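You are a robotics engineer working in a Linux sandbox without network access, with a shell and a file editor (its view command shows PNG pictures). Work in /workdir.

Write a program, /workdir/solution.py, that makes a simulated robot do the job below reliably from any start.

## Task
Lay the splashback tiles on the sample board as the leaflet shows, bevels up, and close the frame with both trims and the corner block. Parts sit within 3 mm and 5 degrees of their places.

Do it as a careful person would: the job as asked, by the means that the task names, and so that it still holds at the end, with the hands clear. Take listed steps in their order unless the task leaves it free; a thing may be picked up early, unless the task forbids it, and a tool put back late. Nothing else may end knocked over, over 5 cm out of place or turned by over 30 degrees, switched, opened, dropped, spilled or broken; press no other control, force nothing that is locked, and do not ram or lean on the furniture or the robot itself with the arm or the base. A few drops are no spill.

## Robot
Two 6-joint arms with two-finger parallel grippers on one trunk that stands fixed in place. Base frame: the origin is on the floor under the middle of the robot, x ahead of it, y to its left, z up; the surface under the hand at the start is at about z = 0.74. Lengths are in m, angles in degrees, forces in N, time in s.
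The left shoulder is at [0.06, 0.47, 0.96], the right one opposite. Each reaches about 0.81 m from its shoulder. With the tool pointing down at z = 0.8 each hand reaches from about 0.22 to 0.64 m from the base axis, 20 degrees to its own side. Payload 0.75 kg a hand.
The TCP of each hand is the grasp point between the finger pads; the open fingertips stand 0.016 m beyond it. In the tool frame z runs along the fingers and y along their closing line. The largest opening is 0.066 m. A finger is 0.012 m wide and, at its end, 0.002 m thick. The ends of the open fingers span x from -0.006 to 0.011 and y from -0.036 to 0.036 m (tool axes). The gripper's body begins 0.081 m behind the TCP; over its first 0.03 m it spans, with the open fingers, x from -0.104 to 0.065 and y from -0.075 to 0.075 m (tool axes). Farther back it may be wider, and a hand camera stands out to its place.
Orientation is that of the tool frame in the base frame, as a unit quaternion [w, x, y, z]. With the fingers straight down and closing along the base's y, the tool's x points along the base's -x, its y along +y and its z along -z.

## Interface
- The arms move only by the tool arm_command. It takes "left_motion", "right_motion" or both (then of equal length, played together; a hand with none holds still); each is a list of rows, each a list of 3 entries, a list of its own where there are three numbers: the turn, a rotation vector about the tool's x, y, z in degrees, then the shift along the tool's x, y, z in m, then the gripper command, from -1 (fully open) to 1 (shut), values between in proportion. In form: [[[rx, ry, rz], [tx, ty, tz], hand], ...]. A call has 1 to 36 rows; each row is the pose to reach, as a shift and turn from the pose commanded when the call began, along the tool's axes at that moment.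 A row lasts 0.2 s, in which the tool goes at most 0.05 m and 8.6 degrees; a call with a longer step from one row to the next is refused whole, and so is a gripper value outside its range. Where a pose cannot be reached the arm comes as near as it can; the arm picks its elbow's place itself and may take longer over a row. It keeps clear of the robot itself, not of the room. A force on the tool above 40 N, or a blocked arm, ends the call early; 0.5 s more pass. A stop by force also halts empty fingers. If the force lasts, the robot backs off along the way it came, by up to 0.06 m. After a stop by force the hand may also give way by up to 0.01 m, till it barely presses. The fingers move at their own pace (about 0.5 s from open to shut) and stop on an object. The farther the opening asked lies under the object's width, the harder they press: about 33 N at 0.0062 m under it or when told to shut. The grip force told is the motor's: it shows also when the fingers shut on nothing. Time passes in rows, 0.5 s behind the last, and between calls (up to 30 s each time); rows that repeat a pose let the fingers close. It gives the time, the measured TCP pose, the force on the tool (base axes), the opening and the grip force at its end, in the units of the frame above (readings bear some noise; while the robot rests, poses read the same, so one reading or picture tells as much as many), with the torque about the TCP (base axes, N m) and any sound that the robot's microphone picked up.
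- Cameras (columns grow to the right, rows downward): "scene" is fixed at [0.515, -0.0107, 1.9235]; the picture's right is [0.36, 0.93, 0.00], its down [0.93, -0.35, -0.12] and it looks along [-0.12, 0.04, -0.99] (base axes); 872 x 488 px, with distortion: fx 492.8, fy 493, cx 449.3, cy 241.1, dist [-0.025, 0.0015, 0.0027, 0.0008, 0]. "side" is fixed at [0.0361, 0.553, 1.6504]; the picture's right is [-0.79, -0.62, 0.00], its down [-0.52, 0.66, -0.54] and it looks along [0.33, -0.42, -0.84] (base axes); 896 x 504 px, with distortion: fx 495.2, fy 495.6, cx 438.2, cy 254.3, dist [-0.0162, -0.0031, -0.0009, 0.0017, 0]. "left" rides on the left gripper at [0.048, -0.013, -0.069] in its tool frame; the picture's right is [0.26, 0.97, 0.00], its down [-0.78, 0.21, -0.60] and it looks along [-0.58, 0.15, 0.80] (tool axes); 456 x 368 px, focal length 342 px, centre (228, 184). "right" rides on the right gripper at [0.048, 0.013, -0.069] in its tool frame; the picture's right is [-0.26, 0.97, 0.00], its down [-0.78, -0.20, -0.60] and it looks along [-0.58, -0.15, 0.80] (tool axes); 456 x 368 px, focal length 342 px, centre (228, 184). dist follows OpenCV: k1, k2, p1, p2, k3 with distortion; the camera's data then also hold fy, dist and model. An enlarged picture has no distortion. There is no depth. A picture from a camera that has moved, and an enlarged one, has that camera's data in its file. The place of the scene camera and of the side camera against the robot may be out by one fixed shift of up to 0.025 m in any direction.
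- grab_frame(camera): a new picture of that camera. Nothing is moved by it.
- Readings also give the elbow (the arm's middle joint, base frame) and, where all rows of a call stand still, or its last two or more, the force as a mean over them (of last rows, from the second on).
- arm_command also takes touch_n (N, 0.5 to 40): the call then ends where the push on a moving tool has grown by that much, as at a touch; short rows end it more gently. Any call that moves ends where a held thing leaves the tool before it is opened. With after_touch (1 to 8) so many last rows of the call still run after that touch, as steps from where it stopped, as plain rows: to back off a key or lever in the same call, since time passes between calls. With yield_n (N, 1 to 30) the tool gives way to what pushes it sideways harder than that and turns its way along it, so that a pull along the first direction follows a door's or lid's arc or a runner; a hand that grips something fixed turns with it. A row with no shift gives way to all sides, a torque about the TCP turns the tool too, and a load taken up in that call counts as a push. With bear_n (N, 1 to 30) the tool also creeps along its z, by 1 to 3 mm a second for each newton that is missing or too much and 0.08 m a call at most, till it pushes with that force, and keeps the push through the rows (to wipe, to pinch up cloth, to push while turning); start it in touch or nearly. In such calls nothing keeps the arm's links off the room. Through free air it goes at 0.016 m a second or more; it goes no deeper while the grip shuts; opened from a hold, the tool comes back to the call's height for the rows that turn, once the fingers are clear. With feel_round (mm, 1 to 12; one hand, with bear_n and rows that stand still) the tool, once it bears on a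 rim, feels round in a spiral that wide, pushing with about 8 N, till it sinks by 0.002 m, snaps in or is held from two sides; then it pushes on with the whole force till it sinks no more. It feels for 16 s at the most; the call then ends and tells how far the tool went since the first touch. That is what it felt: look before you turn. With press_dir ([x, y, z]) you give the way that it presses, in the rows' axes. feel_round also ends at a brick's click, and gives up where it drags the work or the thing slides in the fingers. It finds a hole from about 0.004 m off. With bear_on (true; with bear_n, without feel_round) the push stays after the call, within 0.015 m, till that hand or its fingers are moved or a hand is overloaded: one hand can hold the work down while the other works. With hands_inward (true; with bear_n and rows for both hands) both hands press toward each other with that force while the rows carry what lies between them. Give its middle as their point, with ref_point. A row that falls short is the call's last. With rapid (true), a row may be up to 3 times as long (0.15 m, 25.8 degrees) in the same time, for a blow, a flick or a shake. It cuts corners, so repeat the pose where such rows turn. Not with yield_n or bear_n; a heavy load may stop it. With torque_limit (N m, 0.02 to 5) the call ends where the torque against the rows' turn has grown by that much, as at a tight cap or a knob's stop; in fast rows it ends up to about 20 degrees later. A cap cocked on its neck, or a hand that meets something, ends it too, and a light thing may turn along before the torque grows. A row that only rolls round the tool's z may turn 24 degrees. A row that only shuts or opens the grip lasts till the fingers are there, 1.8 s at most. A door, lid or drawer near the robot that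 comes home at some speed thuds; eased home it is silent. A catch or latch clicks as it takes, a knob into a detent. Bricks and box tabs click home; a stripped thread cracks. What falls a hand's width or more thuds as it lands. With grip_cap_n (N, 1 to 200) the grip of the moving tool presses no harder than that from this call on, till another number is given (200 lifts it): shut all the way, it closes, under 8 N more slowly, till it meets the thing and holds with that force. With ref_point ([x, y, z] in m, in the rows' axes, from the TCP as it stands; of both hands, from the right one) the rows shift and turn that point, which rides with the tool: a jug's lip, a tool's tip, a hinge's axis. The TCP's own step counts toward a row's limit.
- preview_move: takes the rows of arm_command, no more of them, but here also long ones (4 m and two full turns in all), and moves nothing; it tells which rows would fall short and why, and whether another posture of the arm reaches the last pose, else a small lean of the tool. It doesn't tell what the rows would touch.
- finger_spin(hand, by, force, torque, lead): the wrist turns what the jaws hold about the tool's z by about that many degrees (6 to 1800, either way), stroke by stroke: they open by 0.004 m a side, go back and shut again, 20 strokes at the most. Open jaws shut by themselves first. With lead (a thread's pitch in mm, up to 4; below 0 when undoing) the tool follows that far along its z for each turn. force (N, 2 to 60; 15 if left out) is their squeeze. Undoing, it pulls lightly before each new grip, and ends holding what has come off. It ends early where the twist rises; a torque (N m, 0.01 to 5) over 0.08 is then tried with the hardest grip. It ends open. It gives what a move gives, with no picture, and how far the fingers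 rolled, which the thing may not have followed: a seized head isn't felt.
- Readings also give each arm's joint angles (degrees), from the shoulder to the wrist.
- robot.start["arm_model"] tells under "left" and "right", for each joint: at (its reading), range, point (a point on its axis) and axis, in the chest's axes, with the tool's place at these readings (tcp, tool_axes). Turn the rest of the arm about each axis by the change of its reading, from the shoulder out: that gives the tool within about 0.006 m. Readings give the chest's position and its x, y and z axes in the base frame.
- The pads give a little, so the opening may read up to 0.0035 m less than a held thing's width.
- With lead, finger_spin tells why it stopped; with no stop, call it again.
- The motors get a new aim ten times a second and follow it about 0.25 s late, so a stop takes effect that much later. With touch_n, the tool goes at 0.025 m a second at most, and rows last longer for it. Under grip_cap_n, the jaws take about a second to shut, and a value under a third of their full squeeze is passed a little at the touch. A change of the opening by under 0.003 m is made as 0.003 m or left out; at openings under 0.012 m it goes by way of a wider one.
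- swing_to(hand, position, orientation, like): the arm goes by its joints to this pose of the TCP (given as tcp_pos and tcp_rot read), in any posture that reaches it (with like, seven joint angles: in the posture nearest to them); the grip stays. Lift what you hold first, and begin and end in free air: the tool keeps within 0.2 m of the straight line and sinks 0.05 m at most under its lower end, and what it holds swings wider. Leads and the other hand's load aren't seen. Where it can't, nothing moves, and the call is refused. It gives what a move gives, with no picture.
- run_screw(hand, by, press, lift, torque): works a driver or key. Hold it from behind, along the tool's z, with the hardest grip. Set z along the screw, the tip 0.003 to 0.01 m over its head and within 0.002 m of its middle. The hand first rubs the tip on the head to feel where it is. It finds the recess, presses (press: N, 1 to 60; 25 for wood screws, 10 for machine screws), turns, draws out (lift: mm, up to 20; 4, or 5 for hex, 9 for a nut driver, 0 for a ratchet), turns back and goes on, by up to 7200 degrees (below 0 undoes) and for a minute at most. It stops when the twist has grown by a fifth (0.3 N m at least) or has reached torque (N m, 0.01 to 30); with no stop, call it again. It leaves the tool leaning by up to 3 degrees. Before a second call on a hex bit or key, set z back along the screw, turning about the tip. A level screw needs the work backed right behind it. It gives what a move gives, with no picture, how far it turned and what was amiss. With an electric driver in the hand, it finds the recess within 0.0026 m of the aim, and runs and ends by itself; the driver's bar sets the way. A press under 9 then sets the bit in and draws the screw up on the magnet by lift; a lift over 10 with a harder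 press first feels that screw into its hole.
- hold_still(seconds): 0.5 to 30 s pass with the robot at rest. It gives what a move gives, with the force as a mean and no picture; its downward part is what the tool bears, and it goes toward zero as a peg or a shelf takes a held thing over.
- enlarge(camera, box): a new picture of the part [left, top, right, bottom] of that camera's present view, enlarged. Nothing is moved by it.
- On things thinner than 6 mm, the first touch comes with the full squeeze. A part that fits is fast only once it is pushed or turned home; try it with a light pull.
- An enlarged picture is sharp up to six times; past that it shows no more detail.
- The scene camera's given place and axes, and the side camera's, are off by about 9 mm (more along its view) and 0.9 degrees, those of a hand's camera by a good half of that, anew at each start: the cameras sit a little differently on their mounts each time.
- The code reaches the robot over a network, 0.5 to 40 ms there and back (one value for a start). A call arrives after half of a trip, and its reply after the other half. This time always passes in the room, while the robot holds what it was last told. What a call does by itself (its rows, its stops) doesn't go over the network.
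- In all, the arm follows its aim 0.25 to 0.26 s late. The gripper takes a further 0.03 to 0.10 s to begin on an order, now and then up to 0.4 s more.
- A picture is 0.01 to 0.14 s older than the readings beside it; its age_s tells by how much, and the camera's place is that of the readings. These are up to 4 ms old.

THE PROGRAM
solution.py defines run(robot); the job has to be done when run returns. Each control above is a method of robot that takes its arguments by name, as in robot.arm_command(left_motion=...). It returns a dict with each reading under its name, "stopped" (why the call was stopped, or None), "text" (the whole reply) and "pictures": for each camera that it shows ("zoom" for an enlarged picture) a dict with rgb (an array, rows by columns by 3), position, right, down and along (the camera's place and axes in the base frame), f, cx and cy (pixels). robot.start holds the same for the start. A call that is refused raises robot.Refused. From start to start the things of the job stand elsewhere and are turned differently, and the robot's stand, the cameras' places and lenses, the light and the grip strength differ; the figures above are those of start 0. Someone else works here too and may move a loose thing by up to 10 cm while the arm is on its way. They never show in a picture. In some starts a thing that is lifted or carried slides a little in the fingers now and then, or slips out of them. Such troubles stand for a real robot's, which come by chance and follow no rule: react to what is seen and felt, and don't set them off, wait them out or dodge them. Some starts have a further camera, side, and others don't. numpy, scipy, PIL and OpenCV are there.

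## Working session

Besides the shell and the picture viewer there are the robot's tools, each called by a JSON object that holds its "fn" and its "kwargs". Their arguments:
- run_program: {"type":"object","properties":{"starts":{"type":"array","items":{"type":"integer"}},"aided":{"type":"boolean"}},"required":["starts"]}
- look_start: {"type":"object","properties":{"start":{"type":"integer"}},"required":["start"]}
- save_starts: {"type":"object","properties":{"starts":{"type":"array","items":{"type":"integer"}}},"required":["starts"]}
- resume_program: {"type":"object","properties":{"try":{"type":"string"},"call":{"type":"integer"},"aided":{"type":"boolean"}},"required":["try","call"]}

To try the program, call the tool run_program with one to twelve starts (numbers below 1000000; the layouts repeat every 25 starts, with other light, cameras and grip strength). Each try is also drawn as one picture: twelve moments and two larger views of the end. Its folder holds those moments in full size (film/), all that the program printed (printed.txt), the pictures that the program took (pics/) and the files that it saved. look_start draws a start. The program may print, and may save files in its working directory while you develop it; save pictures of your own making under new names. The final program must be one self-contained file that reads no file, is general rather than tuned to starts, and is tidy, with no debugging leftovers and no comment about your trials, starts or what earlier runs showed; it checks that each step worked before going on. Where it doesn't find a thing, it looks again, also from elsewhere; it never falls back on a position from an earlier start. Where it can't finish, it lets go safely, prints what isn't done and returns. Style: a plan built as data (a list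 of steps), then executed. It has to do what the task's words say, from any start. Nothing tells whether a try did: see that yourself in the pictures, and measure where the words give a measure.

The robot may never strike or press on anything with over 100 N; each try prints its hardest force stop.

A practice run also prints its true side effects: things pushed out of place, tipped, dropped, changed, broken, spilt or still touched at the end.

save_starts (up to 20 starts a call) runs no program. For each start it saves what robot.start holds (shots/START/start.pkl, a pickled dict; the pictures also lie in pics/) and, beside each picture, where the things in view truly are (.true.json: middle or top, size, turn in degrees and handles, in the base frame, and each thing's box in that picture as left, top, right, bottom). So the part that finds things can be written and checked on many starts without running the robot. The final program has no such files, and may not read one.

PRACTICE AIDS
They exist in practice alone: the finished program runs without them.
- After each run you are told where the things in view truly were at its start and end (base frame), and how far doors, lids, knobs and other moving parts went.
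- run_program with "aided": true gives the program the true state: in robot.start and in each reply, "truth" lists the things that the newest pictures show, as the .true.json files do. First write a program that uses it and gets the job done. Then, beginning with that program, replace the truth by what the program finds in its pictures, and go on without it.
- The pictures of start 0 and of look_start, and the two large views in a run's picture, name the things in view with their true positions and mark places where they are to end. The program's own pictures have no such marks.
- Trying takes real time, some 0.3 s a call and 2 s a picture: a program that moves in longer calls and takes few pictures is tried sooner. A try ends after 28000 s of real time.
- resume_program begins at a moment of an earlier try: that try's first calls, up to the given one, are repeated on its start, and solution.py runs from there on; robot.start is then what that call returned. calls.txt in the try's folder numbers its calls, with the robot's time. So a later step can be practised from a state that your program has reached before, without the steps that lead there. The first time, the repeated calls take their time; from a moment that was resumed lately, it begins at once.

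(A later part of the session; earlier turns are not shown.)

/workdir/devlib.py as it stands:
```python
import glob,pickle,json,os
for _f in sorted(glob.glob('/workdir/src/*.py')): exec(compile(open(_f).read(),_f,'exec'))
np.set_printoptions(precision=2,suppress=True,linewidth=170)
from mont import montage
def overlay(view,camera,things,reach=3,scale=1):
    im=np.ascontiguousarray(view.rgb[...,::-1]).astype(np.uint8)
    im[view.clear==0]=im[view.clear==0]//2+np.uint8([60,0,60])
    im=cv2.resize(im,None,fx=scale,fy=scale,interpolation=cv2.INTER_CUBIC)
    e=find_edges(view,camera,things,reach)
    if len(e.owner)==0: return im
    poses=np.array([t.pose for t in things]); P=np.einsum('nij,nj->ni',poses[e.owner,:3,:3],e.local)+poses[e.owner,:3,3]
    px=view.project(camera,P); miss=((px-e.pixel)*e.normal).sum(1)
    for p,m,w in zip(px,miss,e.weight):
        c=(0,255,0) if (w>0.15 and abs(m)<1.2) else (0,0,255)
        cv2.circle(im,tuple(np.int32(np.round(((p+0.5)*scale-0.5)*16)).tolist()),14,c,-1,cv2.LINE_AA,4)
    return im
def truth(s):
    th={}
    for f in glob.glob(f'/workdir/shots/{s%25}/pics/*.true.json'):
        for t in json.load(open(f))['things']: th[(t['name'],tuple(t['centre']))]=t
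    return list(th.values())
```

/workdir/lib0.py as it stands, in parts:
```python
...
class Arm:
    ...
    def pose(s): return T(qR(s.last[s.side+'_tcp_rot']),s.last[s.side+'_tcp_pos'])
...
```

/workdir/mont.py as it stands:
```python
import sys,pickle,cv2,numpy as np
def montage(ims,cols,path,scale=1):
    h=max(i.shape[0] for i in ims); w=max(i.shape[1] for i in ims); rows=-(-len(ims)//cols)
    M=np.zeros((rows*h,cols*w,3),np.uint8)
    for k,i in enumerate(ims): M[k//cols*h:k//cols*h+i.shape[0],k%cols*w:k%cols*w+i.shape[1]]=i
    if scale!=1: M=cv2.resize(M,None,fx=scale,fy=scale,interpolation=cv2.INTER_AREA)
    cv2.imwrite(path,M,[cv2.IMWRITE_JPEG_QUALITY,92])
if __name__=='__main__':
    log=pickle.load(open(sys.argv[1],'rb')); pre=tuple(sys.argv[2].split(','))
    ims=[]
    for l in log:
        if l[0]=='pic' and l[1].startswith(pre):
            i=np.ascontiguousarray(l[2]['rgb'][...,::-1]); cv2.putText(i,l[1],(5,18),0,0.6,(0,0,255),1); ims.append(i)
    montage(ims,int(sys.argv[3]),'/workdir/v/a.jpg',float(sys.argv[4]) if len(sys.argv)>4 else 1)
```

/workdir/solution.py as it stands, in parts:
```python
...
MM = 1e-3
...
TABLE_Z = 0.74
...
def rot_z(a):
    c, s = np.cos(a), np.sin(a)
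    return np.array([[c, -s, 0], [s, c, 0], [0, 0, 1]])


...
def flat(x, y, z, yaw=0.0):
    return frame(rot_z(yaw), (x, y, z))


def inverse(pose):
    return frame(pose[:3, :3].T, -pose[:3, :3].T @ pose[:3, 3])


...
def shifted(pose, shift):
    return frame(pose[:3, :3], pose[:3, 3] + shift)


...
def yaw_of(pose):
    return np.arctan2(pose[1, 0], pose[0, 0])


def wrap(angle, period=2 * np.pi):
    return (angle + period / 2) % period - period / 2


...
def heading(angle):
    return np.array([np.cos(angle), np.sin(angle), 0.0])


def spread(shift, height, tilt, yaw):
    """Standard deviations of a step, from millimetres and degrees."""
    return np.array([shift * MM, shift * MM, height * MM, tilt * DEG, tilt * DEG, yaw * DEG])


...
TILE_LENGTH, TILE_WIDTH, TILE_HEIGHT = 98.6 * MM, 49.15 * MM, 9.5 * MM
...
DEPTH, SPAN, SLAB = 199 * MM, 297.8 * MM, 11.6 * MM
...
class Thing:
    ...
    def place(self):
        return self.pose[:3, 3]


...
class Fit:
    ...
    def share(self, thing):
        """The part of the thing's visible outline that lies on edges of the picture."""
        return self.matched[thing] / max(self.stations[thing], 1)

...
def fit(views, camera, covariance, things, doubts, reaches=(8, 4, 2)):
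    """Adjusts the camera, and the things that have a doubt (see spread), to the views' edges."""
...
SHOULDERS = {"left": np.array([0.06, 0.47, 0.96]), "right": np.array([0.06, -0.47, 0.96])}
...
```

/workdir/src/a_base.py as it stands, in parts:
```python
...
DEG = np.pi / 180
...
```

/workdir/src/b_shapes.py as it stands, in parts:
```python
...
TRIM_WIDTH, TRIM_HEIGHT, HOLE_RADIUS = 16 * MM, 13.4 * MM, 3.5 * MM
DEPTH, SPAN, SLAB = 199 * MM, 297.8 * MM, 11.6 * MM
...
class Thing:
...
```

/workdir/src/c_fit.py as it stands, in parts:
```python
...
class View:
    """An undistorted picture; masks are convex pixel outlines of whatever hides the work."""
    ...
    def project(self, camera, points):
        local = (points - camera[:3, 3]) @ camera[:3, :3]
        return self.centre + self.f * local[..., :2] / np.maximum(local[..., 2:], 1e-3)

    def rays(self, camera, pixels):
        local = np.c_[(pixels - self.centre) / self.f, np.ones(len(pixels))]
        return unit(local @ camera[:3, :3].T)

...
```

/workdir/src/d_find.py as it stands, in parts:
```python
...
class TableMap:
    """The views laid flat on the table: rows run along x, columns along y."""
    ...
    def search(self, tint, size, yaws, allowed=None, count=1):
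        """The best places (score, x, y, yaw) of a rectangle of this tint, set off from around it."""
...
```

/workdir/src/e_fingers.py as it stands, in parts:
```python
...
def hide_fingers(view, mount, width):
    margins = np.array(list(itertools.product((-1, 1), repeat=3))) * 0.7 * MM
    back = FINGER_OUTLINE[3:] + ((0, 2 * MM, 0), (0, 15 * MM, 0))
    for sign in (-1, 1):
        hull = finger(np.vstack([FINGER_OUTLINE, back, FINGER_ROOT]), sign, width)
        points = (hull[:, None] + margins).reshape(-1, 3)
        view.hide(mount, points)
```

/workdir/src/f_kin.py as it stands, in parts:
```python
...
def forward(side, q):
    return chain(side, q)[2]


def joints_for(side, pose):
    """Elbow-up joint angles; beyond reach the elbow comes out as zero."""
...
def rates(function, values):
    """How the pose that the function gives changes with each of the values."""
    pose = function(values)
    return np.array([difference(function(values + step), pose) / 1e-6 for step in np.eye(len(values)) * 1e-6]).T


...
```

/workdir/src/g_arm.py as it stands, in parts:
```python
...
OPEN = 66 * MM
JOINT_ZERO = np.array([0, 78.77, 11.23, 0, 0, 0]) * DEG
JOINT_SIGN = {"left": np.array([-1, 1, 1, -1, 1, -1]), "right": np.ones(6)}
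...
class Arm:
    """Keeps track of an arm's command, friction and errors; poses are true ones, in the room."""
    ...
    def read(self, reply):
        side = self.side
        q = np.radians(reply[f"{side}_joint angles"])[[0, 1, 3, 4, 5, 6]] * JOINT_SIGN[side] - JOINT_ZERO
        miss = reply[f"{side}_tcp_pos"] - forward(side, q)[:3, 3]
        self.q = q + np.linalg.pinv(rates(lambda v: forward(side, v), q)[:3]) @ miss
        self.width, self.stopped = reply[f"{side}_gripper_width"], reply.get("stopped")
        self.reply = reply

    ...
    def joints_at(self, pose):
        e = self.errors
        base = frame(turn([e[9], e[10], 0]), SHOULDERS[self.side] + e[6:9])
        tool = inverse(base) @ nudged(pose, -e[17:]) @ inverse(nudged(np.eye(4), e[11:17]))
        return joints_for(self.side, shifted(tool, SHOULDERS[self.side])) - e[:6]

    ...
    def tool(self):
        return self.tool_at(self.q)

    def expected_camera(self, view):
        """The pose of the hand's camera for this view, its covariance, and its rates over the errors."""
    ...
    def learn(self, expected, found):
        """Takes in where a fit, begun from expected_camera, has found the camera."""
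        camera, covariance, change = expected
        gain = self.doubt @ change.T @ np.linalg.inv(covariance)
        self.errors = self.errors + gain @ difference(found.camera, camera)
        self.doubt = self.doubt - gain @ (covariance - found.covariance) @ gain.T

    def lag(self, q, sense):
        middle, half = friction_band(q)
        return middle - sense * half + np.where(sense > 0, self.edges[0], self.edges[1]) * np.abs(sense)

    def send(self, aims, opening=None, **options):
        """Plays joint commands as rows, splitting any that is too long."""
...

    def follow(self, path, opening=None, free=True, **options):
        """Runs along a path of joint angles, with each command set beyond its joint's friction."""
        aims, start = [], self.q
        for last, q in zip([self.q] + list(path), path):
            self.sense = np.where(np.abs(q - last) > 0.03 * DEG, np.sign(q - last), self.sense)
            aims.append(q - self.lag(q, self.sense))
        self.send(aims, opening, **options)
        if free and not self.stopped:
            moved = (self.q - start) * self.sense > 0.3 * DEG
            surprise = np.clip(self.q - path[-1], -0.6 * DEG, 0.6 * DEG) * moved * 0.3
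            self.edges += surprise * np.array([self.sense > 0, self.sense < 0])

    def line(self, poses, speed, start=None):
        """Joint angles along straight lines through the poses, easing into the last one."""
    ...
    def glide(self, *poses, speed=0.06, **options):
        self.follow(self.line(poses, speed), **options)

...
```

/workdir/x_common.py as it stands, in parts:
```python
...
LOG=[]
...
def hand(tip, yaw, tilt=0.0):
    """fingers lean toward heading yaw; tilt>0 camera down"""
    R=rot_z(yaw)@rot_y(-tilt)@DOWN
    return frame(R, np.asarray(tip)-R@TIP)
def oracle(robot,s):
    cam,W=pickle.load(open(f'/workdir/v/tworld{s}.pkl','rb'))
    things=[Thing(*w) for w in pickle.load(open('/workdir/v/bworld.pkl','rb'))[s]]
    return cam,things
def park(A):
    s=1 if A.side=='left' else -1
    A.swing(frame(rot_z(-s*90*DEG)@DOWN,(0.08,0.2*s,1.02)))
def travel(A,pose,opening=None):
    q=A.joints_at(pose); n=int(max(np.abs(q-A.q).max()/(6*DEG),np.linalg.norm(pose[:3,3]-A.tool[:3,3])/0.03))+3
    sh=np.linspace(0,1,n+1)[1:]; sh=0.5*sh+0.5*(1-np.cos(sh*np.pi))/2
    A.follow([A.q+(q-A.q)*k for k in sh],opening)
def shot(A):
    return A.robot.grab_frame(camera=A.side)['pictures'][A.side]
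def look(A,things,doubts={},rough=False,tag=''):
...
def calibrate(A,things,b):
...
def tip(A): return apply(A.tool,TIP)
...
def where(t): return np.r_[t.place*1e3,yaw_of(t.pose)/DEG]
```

```bash
cd /workdir && head -32 runs/009_start8/printed.txt | cut -c1-200; grep -n "gripper" runs/009_start8/printed.txt; cat > mont2.py <<'E'
from devlib import *
import sys
log=pickle.load(open(sys.argv[1],'rb')); pre=tuple(sys.argv[2].split(',')); ims=[]
for l in log:
    if l[0]=='pic' and l[1].startswith(pre):
        v=View(l[2])
        if len(l)>3:
            if len(l)>5: hide_fingers(v,l[5],l[6])
            i=overlay(v,l[3],[Thing(*w) for w in l[4]])
        else: i=np.ascontiguousarray(l[2]['rgb'][...,::-1])
        cv2.putText(i,l[1],(5,18),0,0.6,(0,0,255),1); ims.append(i)
a=int(sys.argv[5]) if len(sys.argv)>5 else 0; b=int(sys.argv[6]) if len(sys.argv)>6 else a+16
montage(ims[a:b],int(sys.argv[3]),'/workdir/v/a.jpg',float(sys.argv[4]) if len(sys.argv)>4 else 1); print(len(ims))
E
python3 mont2.py runs/009_start8/log.pkl hover,shut,up,above,laid,pre,drag 4 0.9 0 8
```

```text
mount 0.9407894736842105 [1.88 3.36 0.27 0.04 0.21 0.2 ]
  look  0.95 [ 1.21 -1.26 -1.89 -0.55 -0.26 -0.89]
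  look  0.89 [-0.71  0.54 -1.34  0.33  0.12 -0.11]
  look  0.85 [ 0.84  0.39 -0.01 -0.61 -0.25 -0.46]
  look  0.9 [1.2  1.23 1.89 0.43 0.22 0.26]
  look  0.93 [-0.32 -0.37  0.94  0.21 -0.14  0.29]
errors [-0.3   0.48 -0.38 -0.49  0.21  0.73] [-3.11  1.06 -0.25] [ 0.07 -0.09] [-0.49 -0.18  0.62 -0.17 -0.05  0.02]
[ 352.04 -282.89  740.      1.11]
  look hover 0.91 [ 0.68 -0.53  0.17  0.01  0.06 -0.08]
[ 352.35 -282.82  739.99    0.92]
down 33.4 tip [ 352.05 -282.68  745.07] [-0.27  0.08  1.08  0.22  0.11  0.04] F [-3.7, -2.8, 2.0] w 0.066 
shut 34.9 tip [ 352.03 -281.66  745.06] [-0.27  1.07  1.08  0.37  0.17 -0.23] F [-3.1, -3.4, 2.2] w 0.0481 
clock: 34.9
left_tcp_pos: [0.0801, 0.2012, 1.0154]
left_tcp_rot: [-0.008, 0.707, 0.707, 0.005]
left_contact_force: [0.5, -1.2, -0.3]
left_mean force: [0.16, -1.43, -0.09]
left_torque: [-0.07, -0.01, -0.04]
left_gripper_width: 0.066
left_gripper_force: 0.1
left_joint angles: [85.6, -15.4, 0.0, 115.0, 0.1, 81.5, -4.4]
left_elbow: [0.0578, 0.492, 1.2651]
right_tcp_pos: [0.3471, -0.2813, 0.7617]
right_tcp_rot: [0.213, -0.01, 0.977, 0.005]
right_contact_force: [-3.1, -3.4, 2.2]
right_mean force: [-2.93, -3.4, 2.71]
right_torque: [0.06, -0.02, 0.03]
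right_gripper_width: 0.0481
right_gripper_force: 27.0
right_joint angles: [42.4, 20.5, 0.0, 136.9, -77.8, 16.1, 115.8]
right_elbow: [0.179, -0.3621, 1.2202]
right joints allow a turn about the tool's z of: [60.0, -290.0]
19:left_gripper_width: 0.066
20:left_gripper_force: 0.1
28:right_gripper_width: 0.0481
29:right_gripper_force: 27.0
13
```

View /workdir/v/a.jpg

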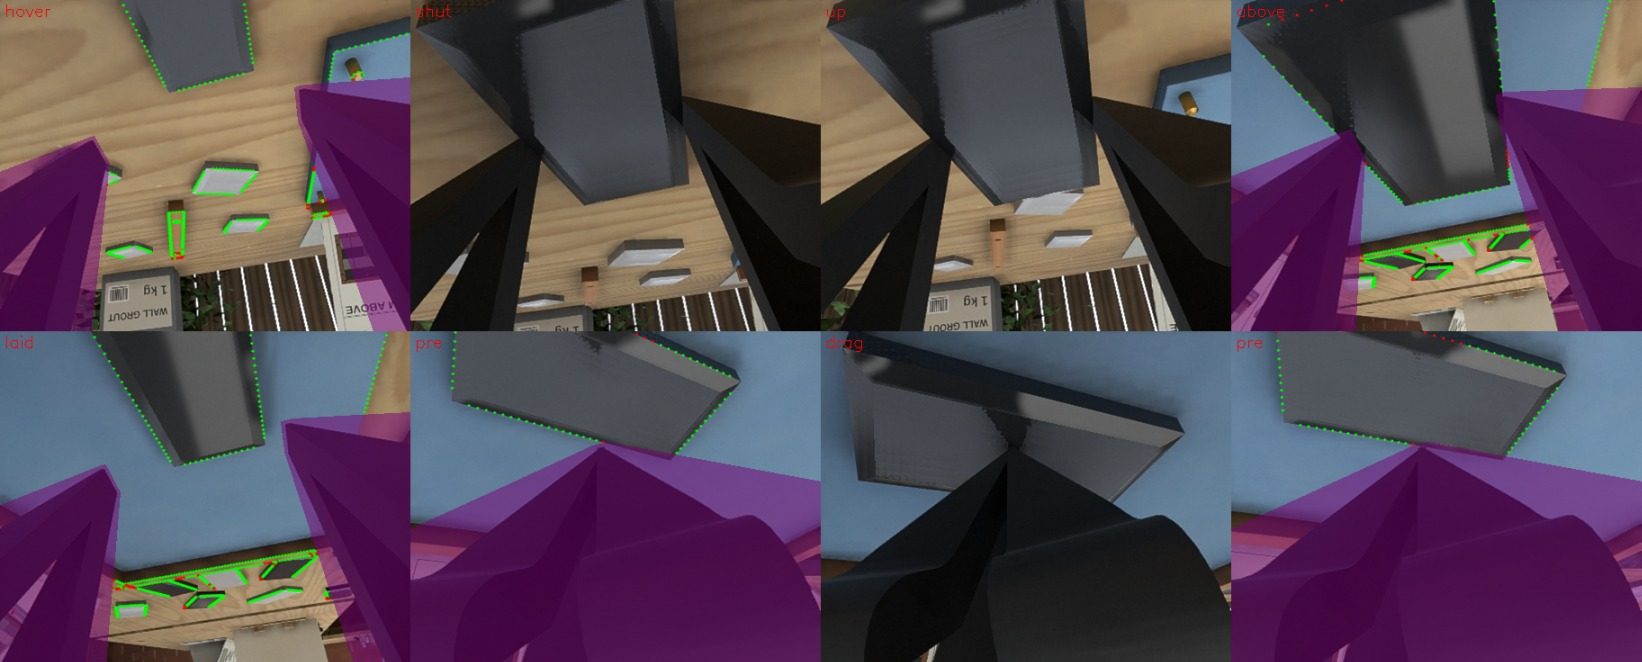

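```bash
cd /workdir && cat > t13.py <<'E'
from devlib import *
for runs in(['runs/008_start8'],['runs/006_start8'],['runs/006_start12'],['runs/006_start22'],['runs/006_start3']):
  for side in('right','left'):
    X=[];Y=[];G=[]
    for rn in runs:
        for l in pickle.load(open(rn+'/log.pkl','rb')):
            if l[0]=='move' and l[1]==side:
                r=l[3]; q=np.radians(r[side+'_joint angles'])[[0,1,3,4,5,6]]*JOINT_SIGN[side]-JOINT_ZERO; c=joints_for(side,l[2])
                J=rates(lambda v:forward(side,v),q); tau=J.T@np.r_[r[side+'_contact_force'],r[side+'_torque']]
                upper, fore = np.cos(q[1]), np.cos(q[1] + q[2]); hand = fore * np.cos(q[4]) - np.sin(q[1] + q[2]) * np.sin(q[4]) * np.cos(q[3])
                if np.abs(q-c).max()<0.1: X.append(q-c); Y.append(tau); G.append([upper,fore,hand])
    if not X: continue
    X,Y,G=map(np.array,(X,Y,G)); o=[]
    for j in range(6):
        A=np.c_[Y[:,j],{1:G,2:G[:,1:],4:G[:,2:]}.get(j,np.ones(len(X)))]
        x=np.linalg.lstsq(A,X[:,j],rcond=None)[0]; o.append(f"k={1/x[0]:.0f} g={x[1:]/DEG} r={np.std(A@x-X[:,j])/DEG:.2f}/{np.std(X[:,j])/DEG:.2f} t={np.std(Y[:,j]):.2f}")
    print(runs,side,len(X)); print('   '+'\n   '.join(o))
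E
python3 t13.py
```

```text
['runs/008_start8'] right 46
   k=-3097 g=[0.02] r=0.17/0.17 t=0.29
   k=282 g=[ 64.04 -69.05  33.76] r=0.16/0.78 t=1.38
   k=1886 g=[-0.68  2.15] r=0.29/0.34 t=1.16
   k=179 g=[-0.08] r=0.16/0.16 t=0.08
   k=198 g=[0.98] r=0.24/0.34 t=0.61
   k=17 g=[0.07] r=0.20/0.24 t=0.04
['runs/006_start8'] right 33
   k=4810 g=[0.01] r=0.11/0.11 t=0.25
   k=312 g=[-0.68  1.19  1.25] r=0.72/0.70 t=0.54
   k=287 g=[ 0.54 -0.01] r=0.21/0.50 t=2.10
   k=-271 g=[-0.04] r=0.24/0.24 t=0.10
   k=-1179 g=[0.19] r=0.28/0.29 t=1.40
   k=17 g=[-0.04] r=0.29/0.32 t=0.04
['runs/006_start8'] left 35
   k=422 g=[0.02] r=0.13/0.13 t=0.36
   k=-454 g=[-1.12  1.6   2.03] r=0.72/0.74 t=0.60
   k=301 g=[ 0.56 -0.16] r=0.22/0.48 t=2.14
   k=-4610 g=[-0.06] r=0.16/0.16 t=0.13
   k=-568 g=[0.4] r=0.25/0.31 t=1.46
   k=23 g=[0.16] r=0.27/0.29 t=0.04
['runs/006_start12'] right 34
   k=687 g=[0.03] r=0.19/0.20 t=0.36
   k=240 g=[-1.98  1.56  2.65] r=0.44/0.56 t=0.59
   k=506 g=[ 0.55 -0.63] r=0.26/0.39 t=1.93
   k=267 g=[-0.03] r=0.24/0.24 t=0.12
   k=-2942 g=[0.5] r=0.23/0.25 t=1.26
   k=18 g=[-0.05] r=0.40/0.42 t=0.04
['runs/006_start12'] left 32
   k=244 g=[0.] r=0.20/0.21 t=0.31
   k=394 g=[-1.16  1.43  0.95] r=0.61/0.60 t=0.54
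   k=378 g=[0.5  0.52] r=0.30/0.44 t=2.04
   k=199 g=[0.] r=0.20/0.21 t=0.12
   k=2927 g=[-0.03] r=0.17/0.17 t=1.27
   k=34 g=[0.06] r=0.32/0.33 t=0.04
['runs/006_start22'] right 29
   k=-1993 g=[0.01] r=0.13/0.13 t=0.31
   k=252 g=[-0.18  0.86  1.46] r=0.68/0.69 t=0.61
   k=324 g=[0.36 0.24] r=0.20/0.41 t=1.91
   k=113 g=[-0.01] r=0.20/0.20 t=0.09
   k=-1930 g=[0.64] r=0.22/0.23 t=1.25
   k=29 g=[-0.1] r=0.27/0.28 t=0.03
['runs/006_start22'] left 31
   k=349 g=[-0.04] r=0.17/0.18 t=0.34
   k=-707 g=[-1.63  1.93  1.65] r=0.62/0.70 t=0.60
   k=331 g=[ 0.53 -0.35] r=0.27/0.49 t=2.14
   k=154 g=[0.02] r=0.25/0.25 t=0.13
   k=-1212 g=[0.19] r=0.23/0.25 t=1.44
   k=-39 g=[0.08] r=0.34/0.34 t=0.04
['runs/006_start3'] right 34
   k=214 g=[0.01] r=0.11/0.14 t=0.29
   k=112 g=[-1.04  1.03  2.24] r=0.69/0.76 t=0.62
   k=269 g=[0.51 0.22] r=0.25/0.48 t=1.91
   k=212 g=[0.04] r=0.25/0.25 t=0.11
   k=-509 g=[0.09] r=0.26/0.30 t=1.30
   k=17 g=[-0.1] r=0.31/0.34 t=0.05
['runs/006_start3'] left 30
   k=1079 g=[0.02] r=0.17/0.17 t=0.32
   k=364 g=[-1.97  2.43  1.11] r=0.65/0.66 t=0.69
   k=452 g=[ 0.48 -0.07] r=0.24/0.37 t=2.02
   k=184 g=[-0.02] r=0.22/0.22 t=0.09
   k=-6689 g=[0.07] r=0.25/0.26 t=1.45
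   k=17 g=[0.16] r=0.29/0.32 t=0.04
```

```bash
cd /workdir && cat >> x_common.py <<'E'
def fetch(A,things,t,goal,tilt=25*DEG,flip=0):
    yaw=wrap(yaw_of(t.pose),np.pi); G=hand(t.place+(0,0,4*MM),yaw,tilt)
    travel(A,shifted(G,(0,0,0.07)),OPEN); look(A,things,{t:spread(2,.1,.1,2)},tag='hover')
    G=hand(t.place+(0,0,4*MM),wrap(yaw_of(t.pose),np.pi),tilt)
    A.glide(G); A.send([A.aim]*4,0.04); held=inverse(A.tool)@t.pose
    A.glide(shifted(G,(0,0,0.05))); P=goal@inverse(held)
    travel(A,shifted(P,(0,0,0.04))); t.pose=A.tool@held; look(A,things,{t:spread(2,2,2,2)},tag='above')
    held=inverse(A.tool)@t.pose; P=goal@inverse(held)
    A.glide(shifted(P,(0,0,-2*MM)),free=False); A.send([A.aim]*3,0.058); t.pose=goal.copy()
    A.glide(shifted(P,(0,0,0.04))); look(A,things,{t:spread(3,.2,.1,3)},tag='laid')
def refind(A,things,t,moved,tag='re'):
    best=None; p=shot(A); v=View(p); hide_fingers(v,A.mount,A.width); ex=A.expected_camera(v)
    for k in (1,0.6,0.2):
        t2=Thing(t.kind,shifted(t.pose,moved*(k,k,0))); th=[x if x is not t else t2 for x in things]
        F=fit([v],ex[0],ex[1],th,{t2:spread(8,.1,.1,5)},(20,12,8,4,2,2))
        if best is None or F.matched[t2]>best[0]: best=(F.matched[t2],F.share(t2),t2.pose,F)
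        if F.share(t2)>0.8: break
    t.pose=best[2]; A.learn(ex,best[3]); LOG.append(('pic',tag,p,best[3].camera,[(t.kind,t.pose.copy()) for t in things],A.mount,A.width)); return best[1]
E
cat > x2.py <<'E'
def run(robot):
    cam,things=oracle(robot,8); b=things[0].place
    L,R=Arm(robot,'left'),Arm(robot,'right'); park(L); park(R); A=R
    try:
        calibrate(A,things,b)
        t=min(things[1:],key=lambda t:np.linalg.norm(t.place[:2]-(0.352,-0.283)))
        fetch(A,things,t,flat(b[0]-0.11,b[1]-0.19,TABLE_Z+SLAB,90*DEG))
        for depth,tilt in((10,20),(16,20),(10,35),(10,0)):
          for a in (0,180,90,270):
            az=np.arctan2(*(t.place-SHOULDERS['right'])[1::-1]); top=t.place+(0,0,TILE_HEIGHT+5*MM*np.sin(tilt*DEG))
            if tilt==0 and np.linalg.norm((top-SHOULDERS['right'])[:2])>0.575: print('skip'); continue
            d=heading(az+a*DEG); H=hand(top,az,tilt*DEG); travel(A,shifted(H,(0,0,0.03)),0.0); w0=where(t)
            A.glide(H); t0=tip(A)
            P=shifted(H,(0,0,-depth*MM)); A.glide(P,free=False); rec=[(A.q,A.aim,A.sense,A.reply['right_contact_force'],tip(A),A.edges.copy())]
            for k in range(3):
                D=shifted(P,d*0.012); A.follow(A.line([D],0.02,P),free=False); P=D; rec.append((A.q,A.aim,A.sense,A.reply['right_contact_force'],tip(A),A.edges.copy()))
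                print('   ',k,(A.q-A.aim-A.lag(A.q,A.sense))/DEG,A.sense,(tip(A)-t0)@rot_z(az)*1e3,np.array(A.reply['right_contact_force'])@rot_z(az))
            moved=tip(A)-t0; LOG.append(('drag',depth,tilt,a,az,rec))
            A.glide(shifted(A.tool,(0,0,0.035))); A.send([A.aim]*2,OPEN); s=refind(A,things,t,moved)
            m=where(t)-w0; print(depth,tilt,a,'tile',m[:3]@rot_z(az),m[3].round(1),round(s,2))
    finally: pickle.dump(LOG,open('log.pkl','wb'))
E
python3 - <<'E'
s=open('/workdir/src/g_arm.py').read()
s=s.replace('''    def follow(self, path, opening=None, free=True, **options):''','''    def follow(self, path, opening=None, free=True, start=None, **options):''')
s=s.replace('''        aims, start = [], self.q
        for last, q in zip([self.q] + list(path), path):''','''        aims, start = [], self.q if start is None else start
        for last, q in zip([start] + list(path), path):''')
open('/workdir/src/g_arm.py','w').write(s)
s=open('/workdir/x2.py').read()
s=s.replace("A.follow(A.line([D],0.02,P),free=False)","A.follow(A.line([D],0.02,P),free=False,start=A.joints_at(P))")
open('/workdir/x2.py','w').write(s)
E
cat src/*.py x_common.py x2.py > solution.py
```

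```text
(no output)
```

{"fn": "run_program", "kwargs": {"starts": [8]}}

```text
start 8: the program ran to its end; ended at 179 s after 135 calls; force stops 0; side effects: none; picture: runs/010_start8/film.png
truly, at the start (base frame, m): black tile middle [0.34, 0.468, 0.745], turned -83.0 degrees; black tile middle [0.44, 0.218, 0.745], turned 70.0 degrees; black tile middle [0.352, -0.283, 0.745], turned -179.0 degrees; grey half tile middle [0.53, -0.297, 0.745], turned -120.0 degrees; grey tile middle [0.345, 0.244, 0.745], turned -75.0 degrees; grey tile middle [0.714, 0.324, 0.745], turned 64.0 degrees; grey half tile middle [0.699, -0.469, 0.745], turned -79.0 degrees; black tile middle [0.607, 0.212, 0.745], turned 104.0 degrees; green tile middle [0.338, -0.415, 0.745], turned -54.0 degrees; black tile middle [0.588, 0.345, 0.745], turned 60.0 degrees; grey half tile middle [0.47, -0.408, 0.745], turned 22.0 degrees; grey tile middle [0.466, 0.401, 0.745], turned 42.0 degrees; grey tile middle [0.525, 0.215, 0.745], turned -88.0 degrees; grey half tile middle [0.67, -0.293, 0.745], turned -114.0 degrees; short oak trim middle [0.658, -0.384, 0.747], turned -17.0 degrees; long oak trim middle [0.351, -0.026, 0.747], turned -94.0 degrees
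truly, at the end (base frame, m): black tile middle [0.34, 0.468, 0.745], turned -83.0 degrees; black tile middle [0.44, 0.218, 0.745], turned 70.0 degrees; black tile middle [0.581, -0.023, 0.757], turned -89.0 degrees; grey half tile middle [0.53, -0.297, 0.745], turned -120.0 degrees; grey tile middle [0.345, 0.244, 0.745], turned -75.0 degrees; grey tile middle [0.714, 0.324, 0.745], turned 64.0 degrees; grey half tile middle [0.699, -0.469, 0.745], turned -79.0 degrees; black tile middle [0.607, 0.212, 0.745], turned 104.0 degrees; green tile middle [0.338, -0.415, 0.745], turned -54.0 degrees; black tile middle [0.588, 0.345, 0.745], turned 60.0 degrees; grey half tile middle [0.47, -0.408, 0.745], turned 22.0 degrees; grey tile middle [0.466, 0.401, 0.745], turned 42.0 degrees; grey tile middle [0.525, 0.215, 0.745], turned -88.0 degrees; grey half tile middle [0.67, -0.293, 0.745], turned -114.0 degrees; short oak trim middle [0.658, -0.384, 0.747], turned -17.0 degrees; long oak trim middle [0.351, -0.026, 0.747], turned -94.0 degrees
 1. -1. -1.] [-13.15  -0.75   0.36] [14.74  0.16  0.6 ]
    2 [-0.02 -0.9  -1.04  0.23 -0.49 -0.12] [-1. -1.  1.  1. -1. -1.] [-24.01  -0.89   0.41] [14.05 -0.04  2.1 ]
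16 20 180 tile [-20.04  -0.93  -0.  ] -1.2 0.95
    0 [-1.1  -1.01 -0.79 -0.02  0.09 -0.3 ] [ 1.  1.  1. -1. -1.  1.] [ 5.66 -0.14 -0.25] [-14.83  -1.68  16.7 ]
    1 [-1.96 -0.76 -1.29 -0.67  0.34 -0.39] [ 1.  1. -1. -1.  1.  1.] [ 6.89  0.45 -0.22] [-6.91 -4.1  14.5 ]
    2 [-2.91 -0.78 -1.25 -0.84  0.24 -0.47] [ 1.  1. -1. -1.  1.  1.] [ 7.62  1.33 -0.11] [-7.35 -6.61 12.2 ]
16 20 90 tile [5.89 4.64 0.01] 0.9 0.92
    0 [ 0.93 -1.03 -0.68  0.13  0.09  0.25] [-1.  1.  1.  1. -1. -1.] [ 5.87 -0.13 -0.36] [-5.23  1.75 15.1 ]
    1 [ 1.71 -0.7  -1.24  0.6  -0.15  0.1 ] [-1.  1. -1.  1. -1. -1.] [ 8.75 -1.98 -0.26] [-8.32  3.23 12.7 ]
    2 [ 2.75 -0.66 -1.36  0.59  0.13  0.55] [-1.  1. -1.  1.  1. -1.] [ 8.78 -2.26 -0.28] [-10.87   5.17  11.4 ]
16 20 270 tile [ 7.   -5.22 -0.  ] 0.6 0.94
    0 [ 0.07 -0.64 -0.53 -0.14  0.23  0.42] [ 1.  1. -1.  1.  1.  1.] [16.4   0.26 -0.22] [-13.01  -0.48   8.8 ]
    1 [ 0.06 -0.46 -0.81 -0.17  0.24  0.55] [ 1.  1. -1.  1.  1.  1.] [29.1   0.12 -0.35] [-13.72  -0.54   9.3 ]
    2 [ 0.07 -0.43 -0.89 -0.19  0.35  0.57] [ 1.  1. -1.  1.  1.  1.] [40.88  0.19 -0.1 ] [-14.25  -0.08   9.3 ]
10 35 0 tile [42.72  0.04  0.01] -1.5 0.98
    0 [-0.02 -0.65 -0.24  0.07 -0.62  0.19] [-1. -1.  1.  1. -1. -1.] [-7.14 -0.49  0.09] [12.5  -0.13 -2.8 ]
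    1 [-0.02 -0.51 -0.66  0.21 -0.21  0.14] [-1. -1.  1.  1. -1. -1.] [-18.51  -0.32   0.31] [14.05  0.77 -2.6 ]
    2 [-0.04 -0.62 -0.44  0.26 -0.44 -0.01] [-1. -1.  1.  1. -1. -1.] [-30.57  -0.44   0.36] [11.95  0.46 -2.7 ]
10 35 180 tile [-17.99   0.03   0.01] -1.2 0.88
    0 [-0.95 -0.65 -0.16 -0.23 -0.65 -0.05] [ 1.  1.  1. -1. -1.  1.] [ 4.23  0.06 -0.23] [-7.17 -1.64  9.5 ]
    1 [-1.28 -0.54 -0.56 -0.37 -0.12  0.06] [ 1.  1. -1. -1.  1.  1.] [4.62 7.88 0.05] [-9.63 -2.83  6.6 ]
    2 [-1.3  -0.49 -0.65 -0.44 -0.07  0.11] [ 1.  1. -1. -1.  1.  1.] [ 5.06 19.58 -0.05] [-8.7  -2.97  7.1 ]
10 35 90 tile [ 4.04 19.53  0.01] 1.0 1.0
    0 [ 1.01 -0.65 -0.29 -0.24 -0.33  0.46] [-1.  1.  1.  1. -1. -1.] [ 3.92 -0.31 -0.09] [1.9  1.66 9.3 ]
    1 [ 1.83 -0.65 -0.33 -0.04 -0.27  0.38] [-1.  1. -1.  1.  1. -1.] [ 4.29 -2.28  0.09] [-5.76  3.31  7.6 ]
    2 [ 1.57 -0.47 -0.62 -0.14 -0.2   0.48] [-1.  1. -1.  1.  1. -1.] [  5.26 -17.63  -0.21] [-5.11  2.99  6.4 ]
10 35 270 tile [  5.41 -17.59   0.  ] -0.7 0.96
skip
skip
skip
skip
```

```bash
cd /workdir && tail -n +10 runs/010_start8/printed.txt | cut -c1-200 | head -45
```

```text
  look laid 0.94 [-0.26 -0.05  0.02  0.07  0.04  0.11]
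    0 [-0.03 -0.93  0.    0.04 -0.3  -0.17] [-1.  1. -1.  1.  1. -1.] [18.11 -0.13 -0.3 ] [-13.61  -0.11  12.1 ]
    1 [-0.05 -0.97  0.07  0.03 -0.23 -0.15] [-1.  1. -1.  1.  1. -1.] [29.62 -0.33 -0.15] [-12.8   -0.54  11.1 ]
    2 [-0.06 -0.97  0.16  0.02 -0.34 -0.04] [-1.  1. -1.  1.  1. -1.] [41.5  -0.44 -0.4 ] [-13.44   0.41  11.2 ]
10 20 0 tile [41.22 -0.76 -0.01] 1.3 0.95
    0 [-0.1  -0.77 -0.37  0.18 -0.33 -0.08] [-1. -1.  1.  1. -1. -1.] [-4.93  0.23  0.6 ] [12.59  0.46 -0.2 ]
    1 [-0.08 -0.79 -0.32  0.18 -0.44 -0.18] [-1. -1.  1.  1. -1. -1.] [-16.72   0.4    0.45] [12.13  0.85 -0.3 ]
    2 [-0.1  -0.74 -0.34  0.19 -0.66 -0.19] [-1. -1.  1.  1. -1. -1.] [-27.89   0.19   0.2 ] [10.88 -0.31  0.5 ]
10 20 180 tile [-21.02  -0.03   0.  ] -0.5 0.93
    0 [-1.17 -0.68 -0.41 -0.29 -0.4  -0.24] [ 1.  1. -1. -1. -1.  1.] [7.4  0.01 0.27] [-8.54 -3.11 11.  ]
    1 [-2.23 -0.65 -0.51 -0.53 -0.27 -0.46] [ 1.  1. -1. -1.  1.  1.] [7.78 0.35 0.38] [-8.04 -4.06  9.  ]
    2 [-1.98 -0.58 -0.67 -0.56 -0.14 -0.27] [ 1.  1. -1. -1.  1.  1.] [ 8.47 15.02  0.38] [-8.74 -4.12  8.8 ]
10 20 90 tile [ 6.18 19.52 -0.  ] 0.2 0.95
    0 [ 0.97 -0.53 -0.67  0.24 -0.3   0.39] [-1.  1. -1.  1. -1. -1.] [ 6.02 -0.9  -0.17] [-7.9  2.3 10.4]
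    1 [ 1.87 -0.59 -0.57  0.39 -0.45  0.27] [-1.  1. -1.  1. -1. -1.] [ 6.49 -2.99  0.02] [-4.99  3.57  9.4 ]
    2 [ 1.91 -0.73 -0.27  0.37 -0.6   0.24] [-1.  1. -1.  1.  1. -1.] [  6.17 -14.76  -0.08] [-1.39  3.82  7.4 ]
10 20 270 tile [  5.33 -17.98  -0.01] 1.2 0.96
    0 [-0.07 -1.34 -0.18  0.09 -0.24 -0.29] [ 1.  1. -1.  1.  1. -1.] [20.12  0.51 -0.08] [-14.21  -0.63  15.  ]
    1 [-0.06 -1.35 -0.06  0.09 -0.39 -0.18] [ 1.  1. -1.  1.  1. -1.] [32.    0.52 -0.21] [-15.76   0.17  15.  ]
    2 [-0.06 -1.12 -0.51  0.08 -0.12 -0.17] [ 1.  1. -1.  1.  1. -1.] [44.54  0.57  0.04] [-16.44  -1.09  14.1 ]
16 20 0 tile [45.24  0.68 -0.01] -0.0 0.93
    0 [ 0.03 -0.94 -0.92  0.2  -0.27  0.  ] [-1. -1.  1.  1. -1. -1.] [-1.82 -0.31  0.42] [14.91 -0.25  1.3 ]
    1 [-0.01 -0.89 -1.05  0.22 -0.23 -0.01] [-1. -1.  1.  1. -1. -1.] [-13.15  -0.75   0.36] [14.74  0.16  0.6 ]
    2 [-0.02 -0.9  -1.04  0.23 -0.49 -0.12] [-1. -1.  1.  1. -1. -1.] [-24.01  -0.89   0.41] [14.05 -0.04  2.1 ]
16 20 180 tile [-20.04  -0.93  -0.  ] -1.2 0.95
    0 [-1.1  -1.01 -0.79 -0.02  0.09 -0.3 ] [ 1.  1.  1. -1. -1.  1.] [ 5.66 -0.14 -0.25] [-14.83  -1.68  16.7 ]
    1 [-1.96 -0.76 -1.29 -0.67  0.34 -0.39] [ 1.  1. -1. -1.  1.  1.] [ 6.89  0.45 -0.22] [-6.91 -4.1  14.5 ]
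    2 [-2.91 -0.78 -1.25 -0.84  0.24 -0.47] [ 1.  1. -1. -1.  1.  1.] [ 7.62  1.33 -0.11] [-7.35 -6.61 12.2 ]
16 20 90 tile [5.89 4.64 0.01] 0.9 0.92
    0 [ 0.93 -1.03 -0.68  0.13  0.09  0.25] [-1.  1.  1.  1. -1. -1.] [ 5.87 -0.13 -0.36] [-5.23  1.75 15.1 ]
    1 [ 1.71 -0.7  -1.24  0.6  -0.15  0.1 ] [-1.  1. -1.  1. -1. -1.] [ 8.75 -1.98 -0.26] [-8.32  3.23 12.7 ]
    2 [ 2.75 -0.66 -1.36  0.59  0.13  0.55] [-1.  1. -1.  1.  1. -1.] [ 8.78 -2.26 -0.28] [-10.87   5.17  11.4 ]
16 20 270 tile [ 7.   -5.22 -0.  ] 0.6 0.94
    0 [ 0.07 -0.64 -0.53 -0.14  0.23  0.42] [ 1.  1. -1.  1.  1.  1.] [16.4   0.26 -0.22] [-13.01  -0.48   8.8 ]
    1 [ 0.06 -0.46 -0.81 -0.17  0.24  0.55] [ 1.  1. -1.  1.  1.  1.] [29.1   0.12 -0.35] [-13.72  -0.54   9.3 ]
    2 [ 0.07 -0.43 -0.89 -0.19  0.35  0.57] [ 1.  1. -1.  1.  1.  1.] [40.88  0.19 -0.1 ] [-14.25  -0.08   9.3 ]
10 35 0 tile [42.72  0.04  0.01] -1.5 0.98
    0 [-0.02 -0.65 -0.24  0.07 -0.62  0.19] [-1. -1.  1.  1. -1. -1.] [-7.14 -0.49  0.09] [12.5  -0.13 -2.8 ]
    1 [-0.02 -0.51 -0.66  0.21 -0.21  0.14] [-1. -1.  1.  1. -1. -1.] [-18.51  -0.32   0.31] [14.05  0.77 -2.6 ]
    2 [-0.04 -0.62 -0.44  0.26 -0.44 -0.01] [-1. -1.  1.  1. -1. -1.] [-30.57  -0.44   0.36] [11.95  0.46 -2.7 ]
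10 35 180 tile [-17.99   0.03   0.01] -1.2 0.88
    0 [-0.95 -0.65 -0.16 -0.23 -0.65 -0.05] [ 1.  1.  1. -1. -1.  1.] [ 4.23  0.06 -0.23] [-7.17 -1.64  9.5 ]
    1 [-1.28 -0.54 -0.56 -0.37 -0.12  0.06] [ 1.  1. -1. -1.  1.  1.] [4.62 7.88 0.05] [-9.63 -2.83  6.6 ]
    2 [-1.3  -0.49 -0.65 -0.44 -0.07  0.11] [ 1.  1. -1. -1.  1.  1.] [ 5.06 19.58 -0.05] [-8.7  -2.97  7.1 ]
10 35 90 tile [ 4.04 19.53  0.01] 1.0 1.0
```

```bash
cd /workdir
cat > t14.py <<'E'
from devlib import *
import lib0
B={}
for s in range(25):
    st=pickle.load(open(f'shots/{s}/start.pkl','rb')); c=dict(st['pictures']['scene'])
    K=np.array([[c['f'],0,c['cx']],[0,c['fy'],c['cy']],[0,0,1]]); K2=K.copy(); K2[1,1]=c['f']
    c['rgb']=cv2.undistort(c['rgb'],K,np.array(c['dist']),None,K2); v=View(c)
    T=[t for t in json.load(open(f'shots/{s}/pics/000_scene.true.json'))['things'] if 'tile' in t['name']]
    P=np.array([t['centre'] for t in T]); U=np.array([[(t['box'][0]+t['box'][2])/2,(t['box'][1]+t['box'][3])/2] for t in T])
    ray=v.rays(v.given,U); G=v.given[:3,3]+ray*((0.745-v.given[2,3])/ray[:,2:])
    A,_=cv2.estimateAffine2D(G[:,:2].copy(),P[:,:2].copy(),ransacReprojThreshold=0.008)
    m=TableMap([v],v.given,(0.14,-0.7),(0.9,0.7))
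    sc,x,y,yaw=m.search('blue',(DEPTH+TRIM_WIDTH,SPAN+TRIM_WIDTH),[0])[0]
    p=A@[x,y,1]+[(DEPTH+TRIM_WIDTH)/2,(SPAN+TRIM_WIDTH)/2]; B[s]=p
    r=min(np.hypot(p[0]-0.05-0.06,p[1]-0.149-e) for e in(-.47,.47))
    print(s,round(sc,2),np.round(p,3).tolist(),round(r,3),np.round(c['position'],2))
pickle.dump(B,open('v/boards.pkl','wb'))
E
python3 t14.py; ls runs/005_start8; python3 - <<'E'
import pickle
for l in pickle.load(open('/workdir/runs/005_start8/log.pkl','rb')):
    if l[0]=='pic': print(l[1],l[2]['rgb'].shape,end='; ')
E
```

```text
0 0.69 [0.611, 0.097] 0.652 [ 0.52 -0.01  1.92]
calls.txt
film
film.png
log.pkl
pics
printed.txt
solution.py
g0 (487, 872, 3); f0 (487, 872, 3); fs0 (487, 872, 3); g90 (487, 872, 3); f90 (487, 872, 3); fs90 (487, 872, 3); h_open (368, 456, 3); h_half (368, 456, 3); h_shut (368, 456, 3); h_tile (368, 456, 3); h_tile2 (368, 456, 3); h_3 (368, 456, 3); Traceback (most recent call last):
  File "/workdir/t14.py", line 9, in <module>
    P=np.array([t['centre'] for t in T]); U=np.array([[(t['box'][0]+t['box'][2])/2,(t['box'][1]+t['box'][3])/2] for t in T])
                                                        ~^^^^^^^
KeyError: 'box'
```

```bash
cd /workdir && sed -i "s/if 'tile' in t\['name'\]\]/if 'tile' in t['name'] and 'box' in t]/" t14.py && python3 t14.py; python3 mont.py runs/005_start8/log.pkl g 2; cat e2.py
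```

```text
0 0.69 [0.611, 0.097] 0.652 [ 0.52 -0.01  1.92]
1 0.62 [0.614, 0.1] 0.657 [ 0.18 -0.07  1.86]
2 0.36 [0.616, -0.001] 0.598 [ 0.08 -0.26  1.85]
3 0.44 [0.665, 0.102] 0.698 [ 0.21 -0.28  1.87]
4 0.73 [0.609, -0.008] 0.589 [0.8  0.11 1.85]
5 0.35 [0.564, 0.102] 0.62 [ 0.14 -0.37  1.86]
6 0.43 [0.664, 0.15] 0.726 [ 0.23 -0.11  1.9 ]
7 0.82 [0.664, 0.198] 0.696 [0.29 0.14 1.85]
8 0.66 [0.616, 0.099] 0.657 [0.21 0.04 1.93]
9 0.7 [0.667, 0.148] 0.728 [0.28 0.07 1.88]
10 0.66 [0.665, 0.148] 0.726 [0.27 0.1  1.9 ]
11 0.65 [0.615, 0.1] 0.657 [ 0.2  -0.03  1.93]
12 0.63 [0.507, 0.199] 0.578 [ 0.73 -0.06  1.86]
13 0.63 [0.561, 0.251] 0.583 [ 0.51 -0.03  1.94]
14 0.42 [0.564, 0.202] 0.617 [ 0.17 -0.22  1.9 ]
15 0.62 [0.616, 0.103] 0.66 [ 0.22 -0.14  1.89]
16 0.5 [0.615, 0.001] 0.6 [ 0.19 -0.25  1.88]
17 0.46 [0.564, 0.101] 0.62 [ 0.14 -0.3   1.89]
18 0.6 [0.561, 0.15] 0.65 [ 0.48 -0.16  1.89]
19 0.65 [0.609, 0.101] 0.653 [ 0.63 -0.13  1.93]
20 0.34 [0.562, 0.357] 0.523 [ 0.11 -0.11  1.88]
21 0.57 [0.664, 0.151] 0.726 [ 0.21 -0.13  1.87]
22 0.59 [0.609, 0.095] 0.65 [0.75 0.04 1.88]
23 0.75 [0.562, 0.096] 0.615 [0.53 0.05 1.91]
24 0.5 [0.56, 0.094] 0.612 [0.48 0.05 1.94]
def run(robot):
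    log=[]; L=Arm(robot,'left',log); R=Arm(robot,'right',log); sc=robot.start['pictures']['scene']; sd=robot.start['pictures']['side']
    L.swing(tool([0.08,0.2,1.02],-90))
    def hp(tag): log.append(('pic',tag,robot.grab_frame(camera='right')['pictures']['right'],R.last))
    # gripper lying level under the scene camera
    for k,roll in enumerate((0,90)):
        Rm=np.array([[0,0,1.],[0,1,0],[-1,0,0]]); Rm=Rz(np.radians(90))@Rm@Rz(np.radians(roll+180))
        P=T(Rm,[0.35,0.1,1.2]); R.swing(P); R.go(P,hold=2,grip=-1); R.show('level')
        c=R.pose()
        log.append(('pic',f'g{roll}',zoom(robot,'scene',sc,boxpts(c[:3,3]-0.1*c[:3,2],[0.14,0.15,0])),R.last))
        log.append(('pic',f'f{roll}',zoom(robot,'scene',sc,boxpts(c[:3,3]-0.02*c[:3,2],[0.04,0.05,0])),R.last))
        R.go(P,hold=4,grip=1); R.show('shut')
        log.append(('pic',f'fs{roll}',zoom(robot,'scene',sc,boxpts(c[:3,3]-0.02*c[:3,2],[0.04,0.05,0])),R.last))
    R.swing(tool([0.45,-0.1,1.0]))
    R.go(tool([0.47,-0.1,0.83]),grip=-1,hold=3); hp('h_open'); R.show()
    R.go(R.cmd,grip=0,hold=3); hp('h_half'); R.show()
    R.go(R.cmd,grip=1,hold=3); hp('h_shut'); R.show()
    R.go(tool([0.53,-0.297,0.85],-30),grip=-1); hp('h_tile')
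    R.go(tool([0.53,-0.297,0.80],-30),grip=-1); hp('h_tile2')
    R.go(tool([0.42,-0.2,0.9],0),grip=-1); hp('h_3')
    pickle.dump(log,open('log.pkl','wb'))
```

View /workdir/v/a.jpg

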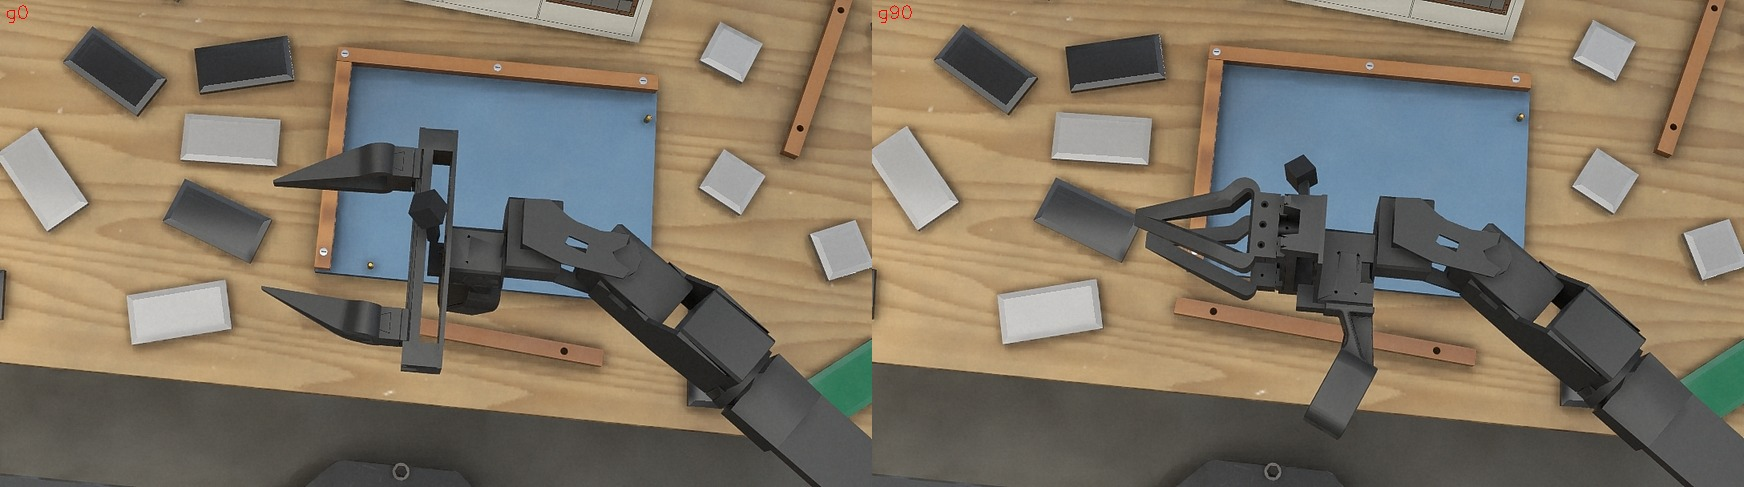

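```bash
cd /workdir && df -h . | tail -1; cat > t15.py <<'E'
from devlib import *
ims=[]
for s in (22,12):
    log=pickle.load(open(f'runs/006_start{s}/log.pkl','rb')); c=dict([l for l in log if l[0]=='pic' and l[1]=='scene'][0][2])
    K=np.array([[c['f'],0,c['cx']],[0,c['fy'],c['cy']],[0,0,1]]); K2=K.copy(); K2[1,1]=c['f']
    c['rgb']=cv2.undistort(c['rgb'],K,np.array(c['dist']),None,K2); v=View(c)
    cam,W=pickle.load(open(f'v/tworld{s}.pkl','rb')); b=W[0][1][:3,3]
    p=v.project(cam,b+(0.1,-0.15,0.1)).astype(int); x0,y0=max(0,p[0]-140),max(0,p[1]-110); print(s,x0,y0,b)
    ims.append(cv2.resize(c['rgb'][y0:y0+220,x0:x0+280,::-1],None,fx=3,fy=3,interpolation=cv2.INTER_CUBIC))
montage(ims,2,'v/a.jpg')
E
python3 t15.py
```

```text
/dev/vda        252G  1.9G   80G   3% /
22 263 253 [0.61 0.1  0.74]
12 329 225 [0.51 0.2  0.74]
```

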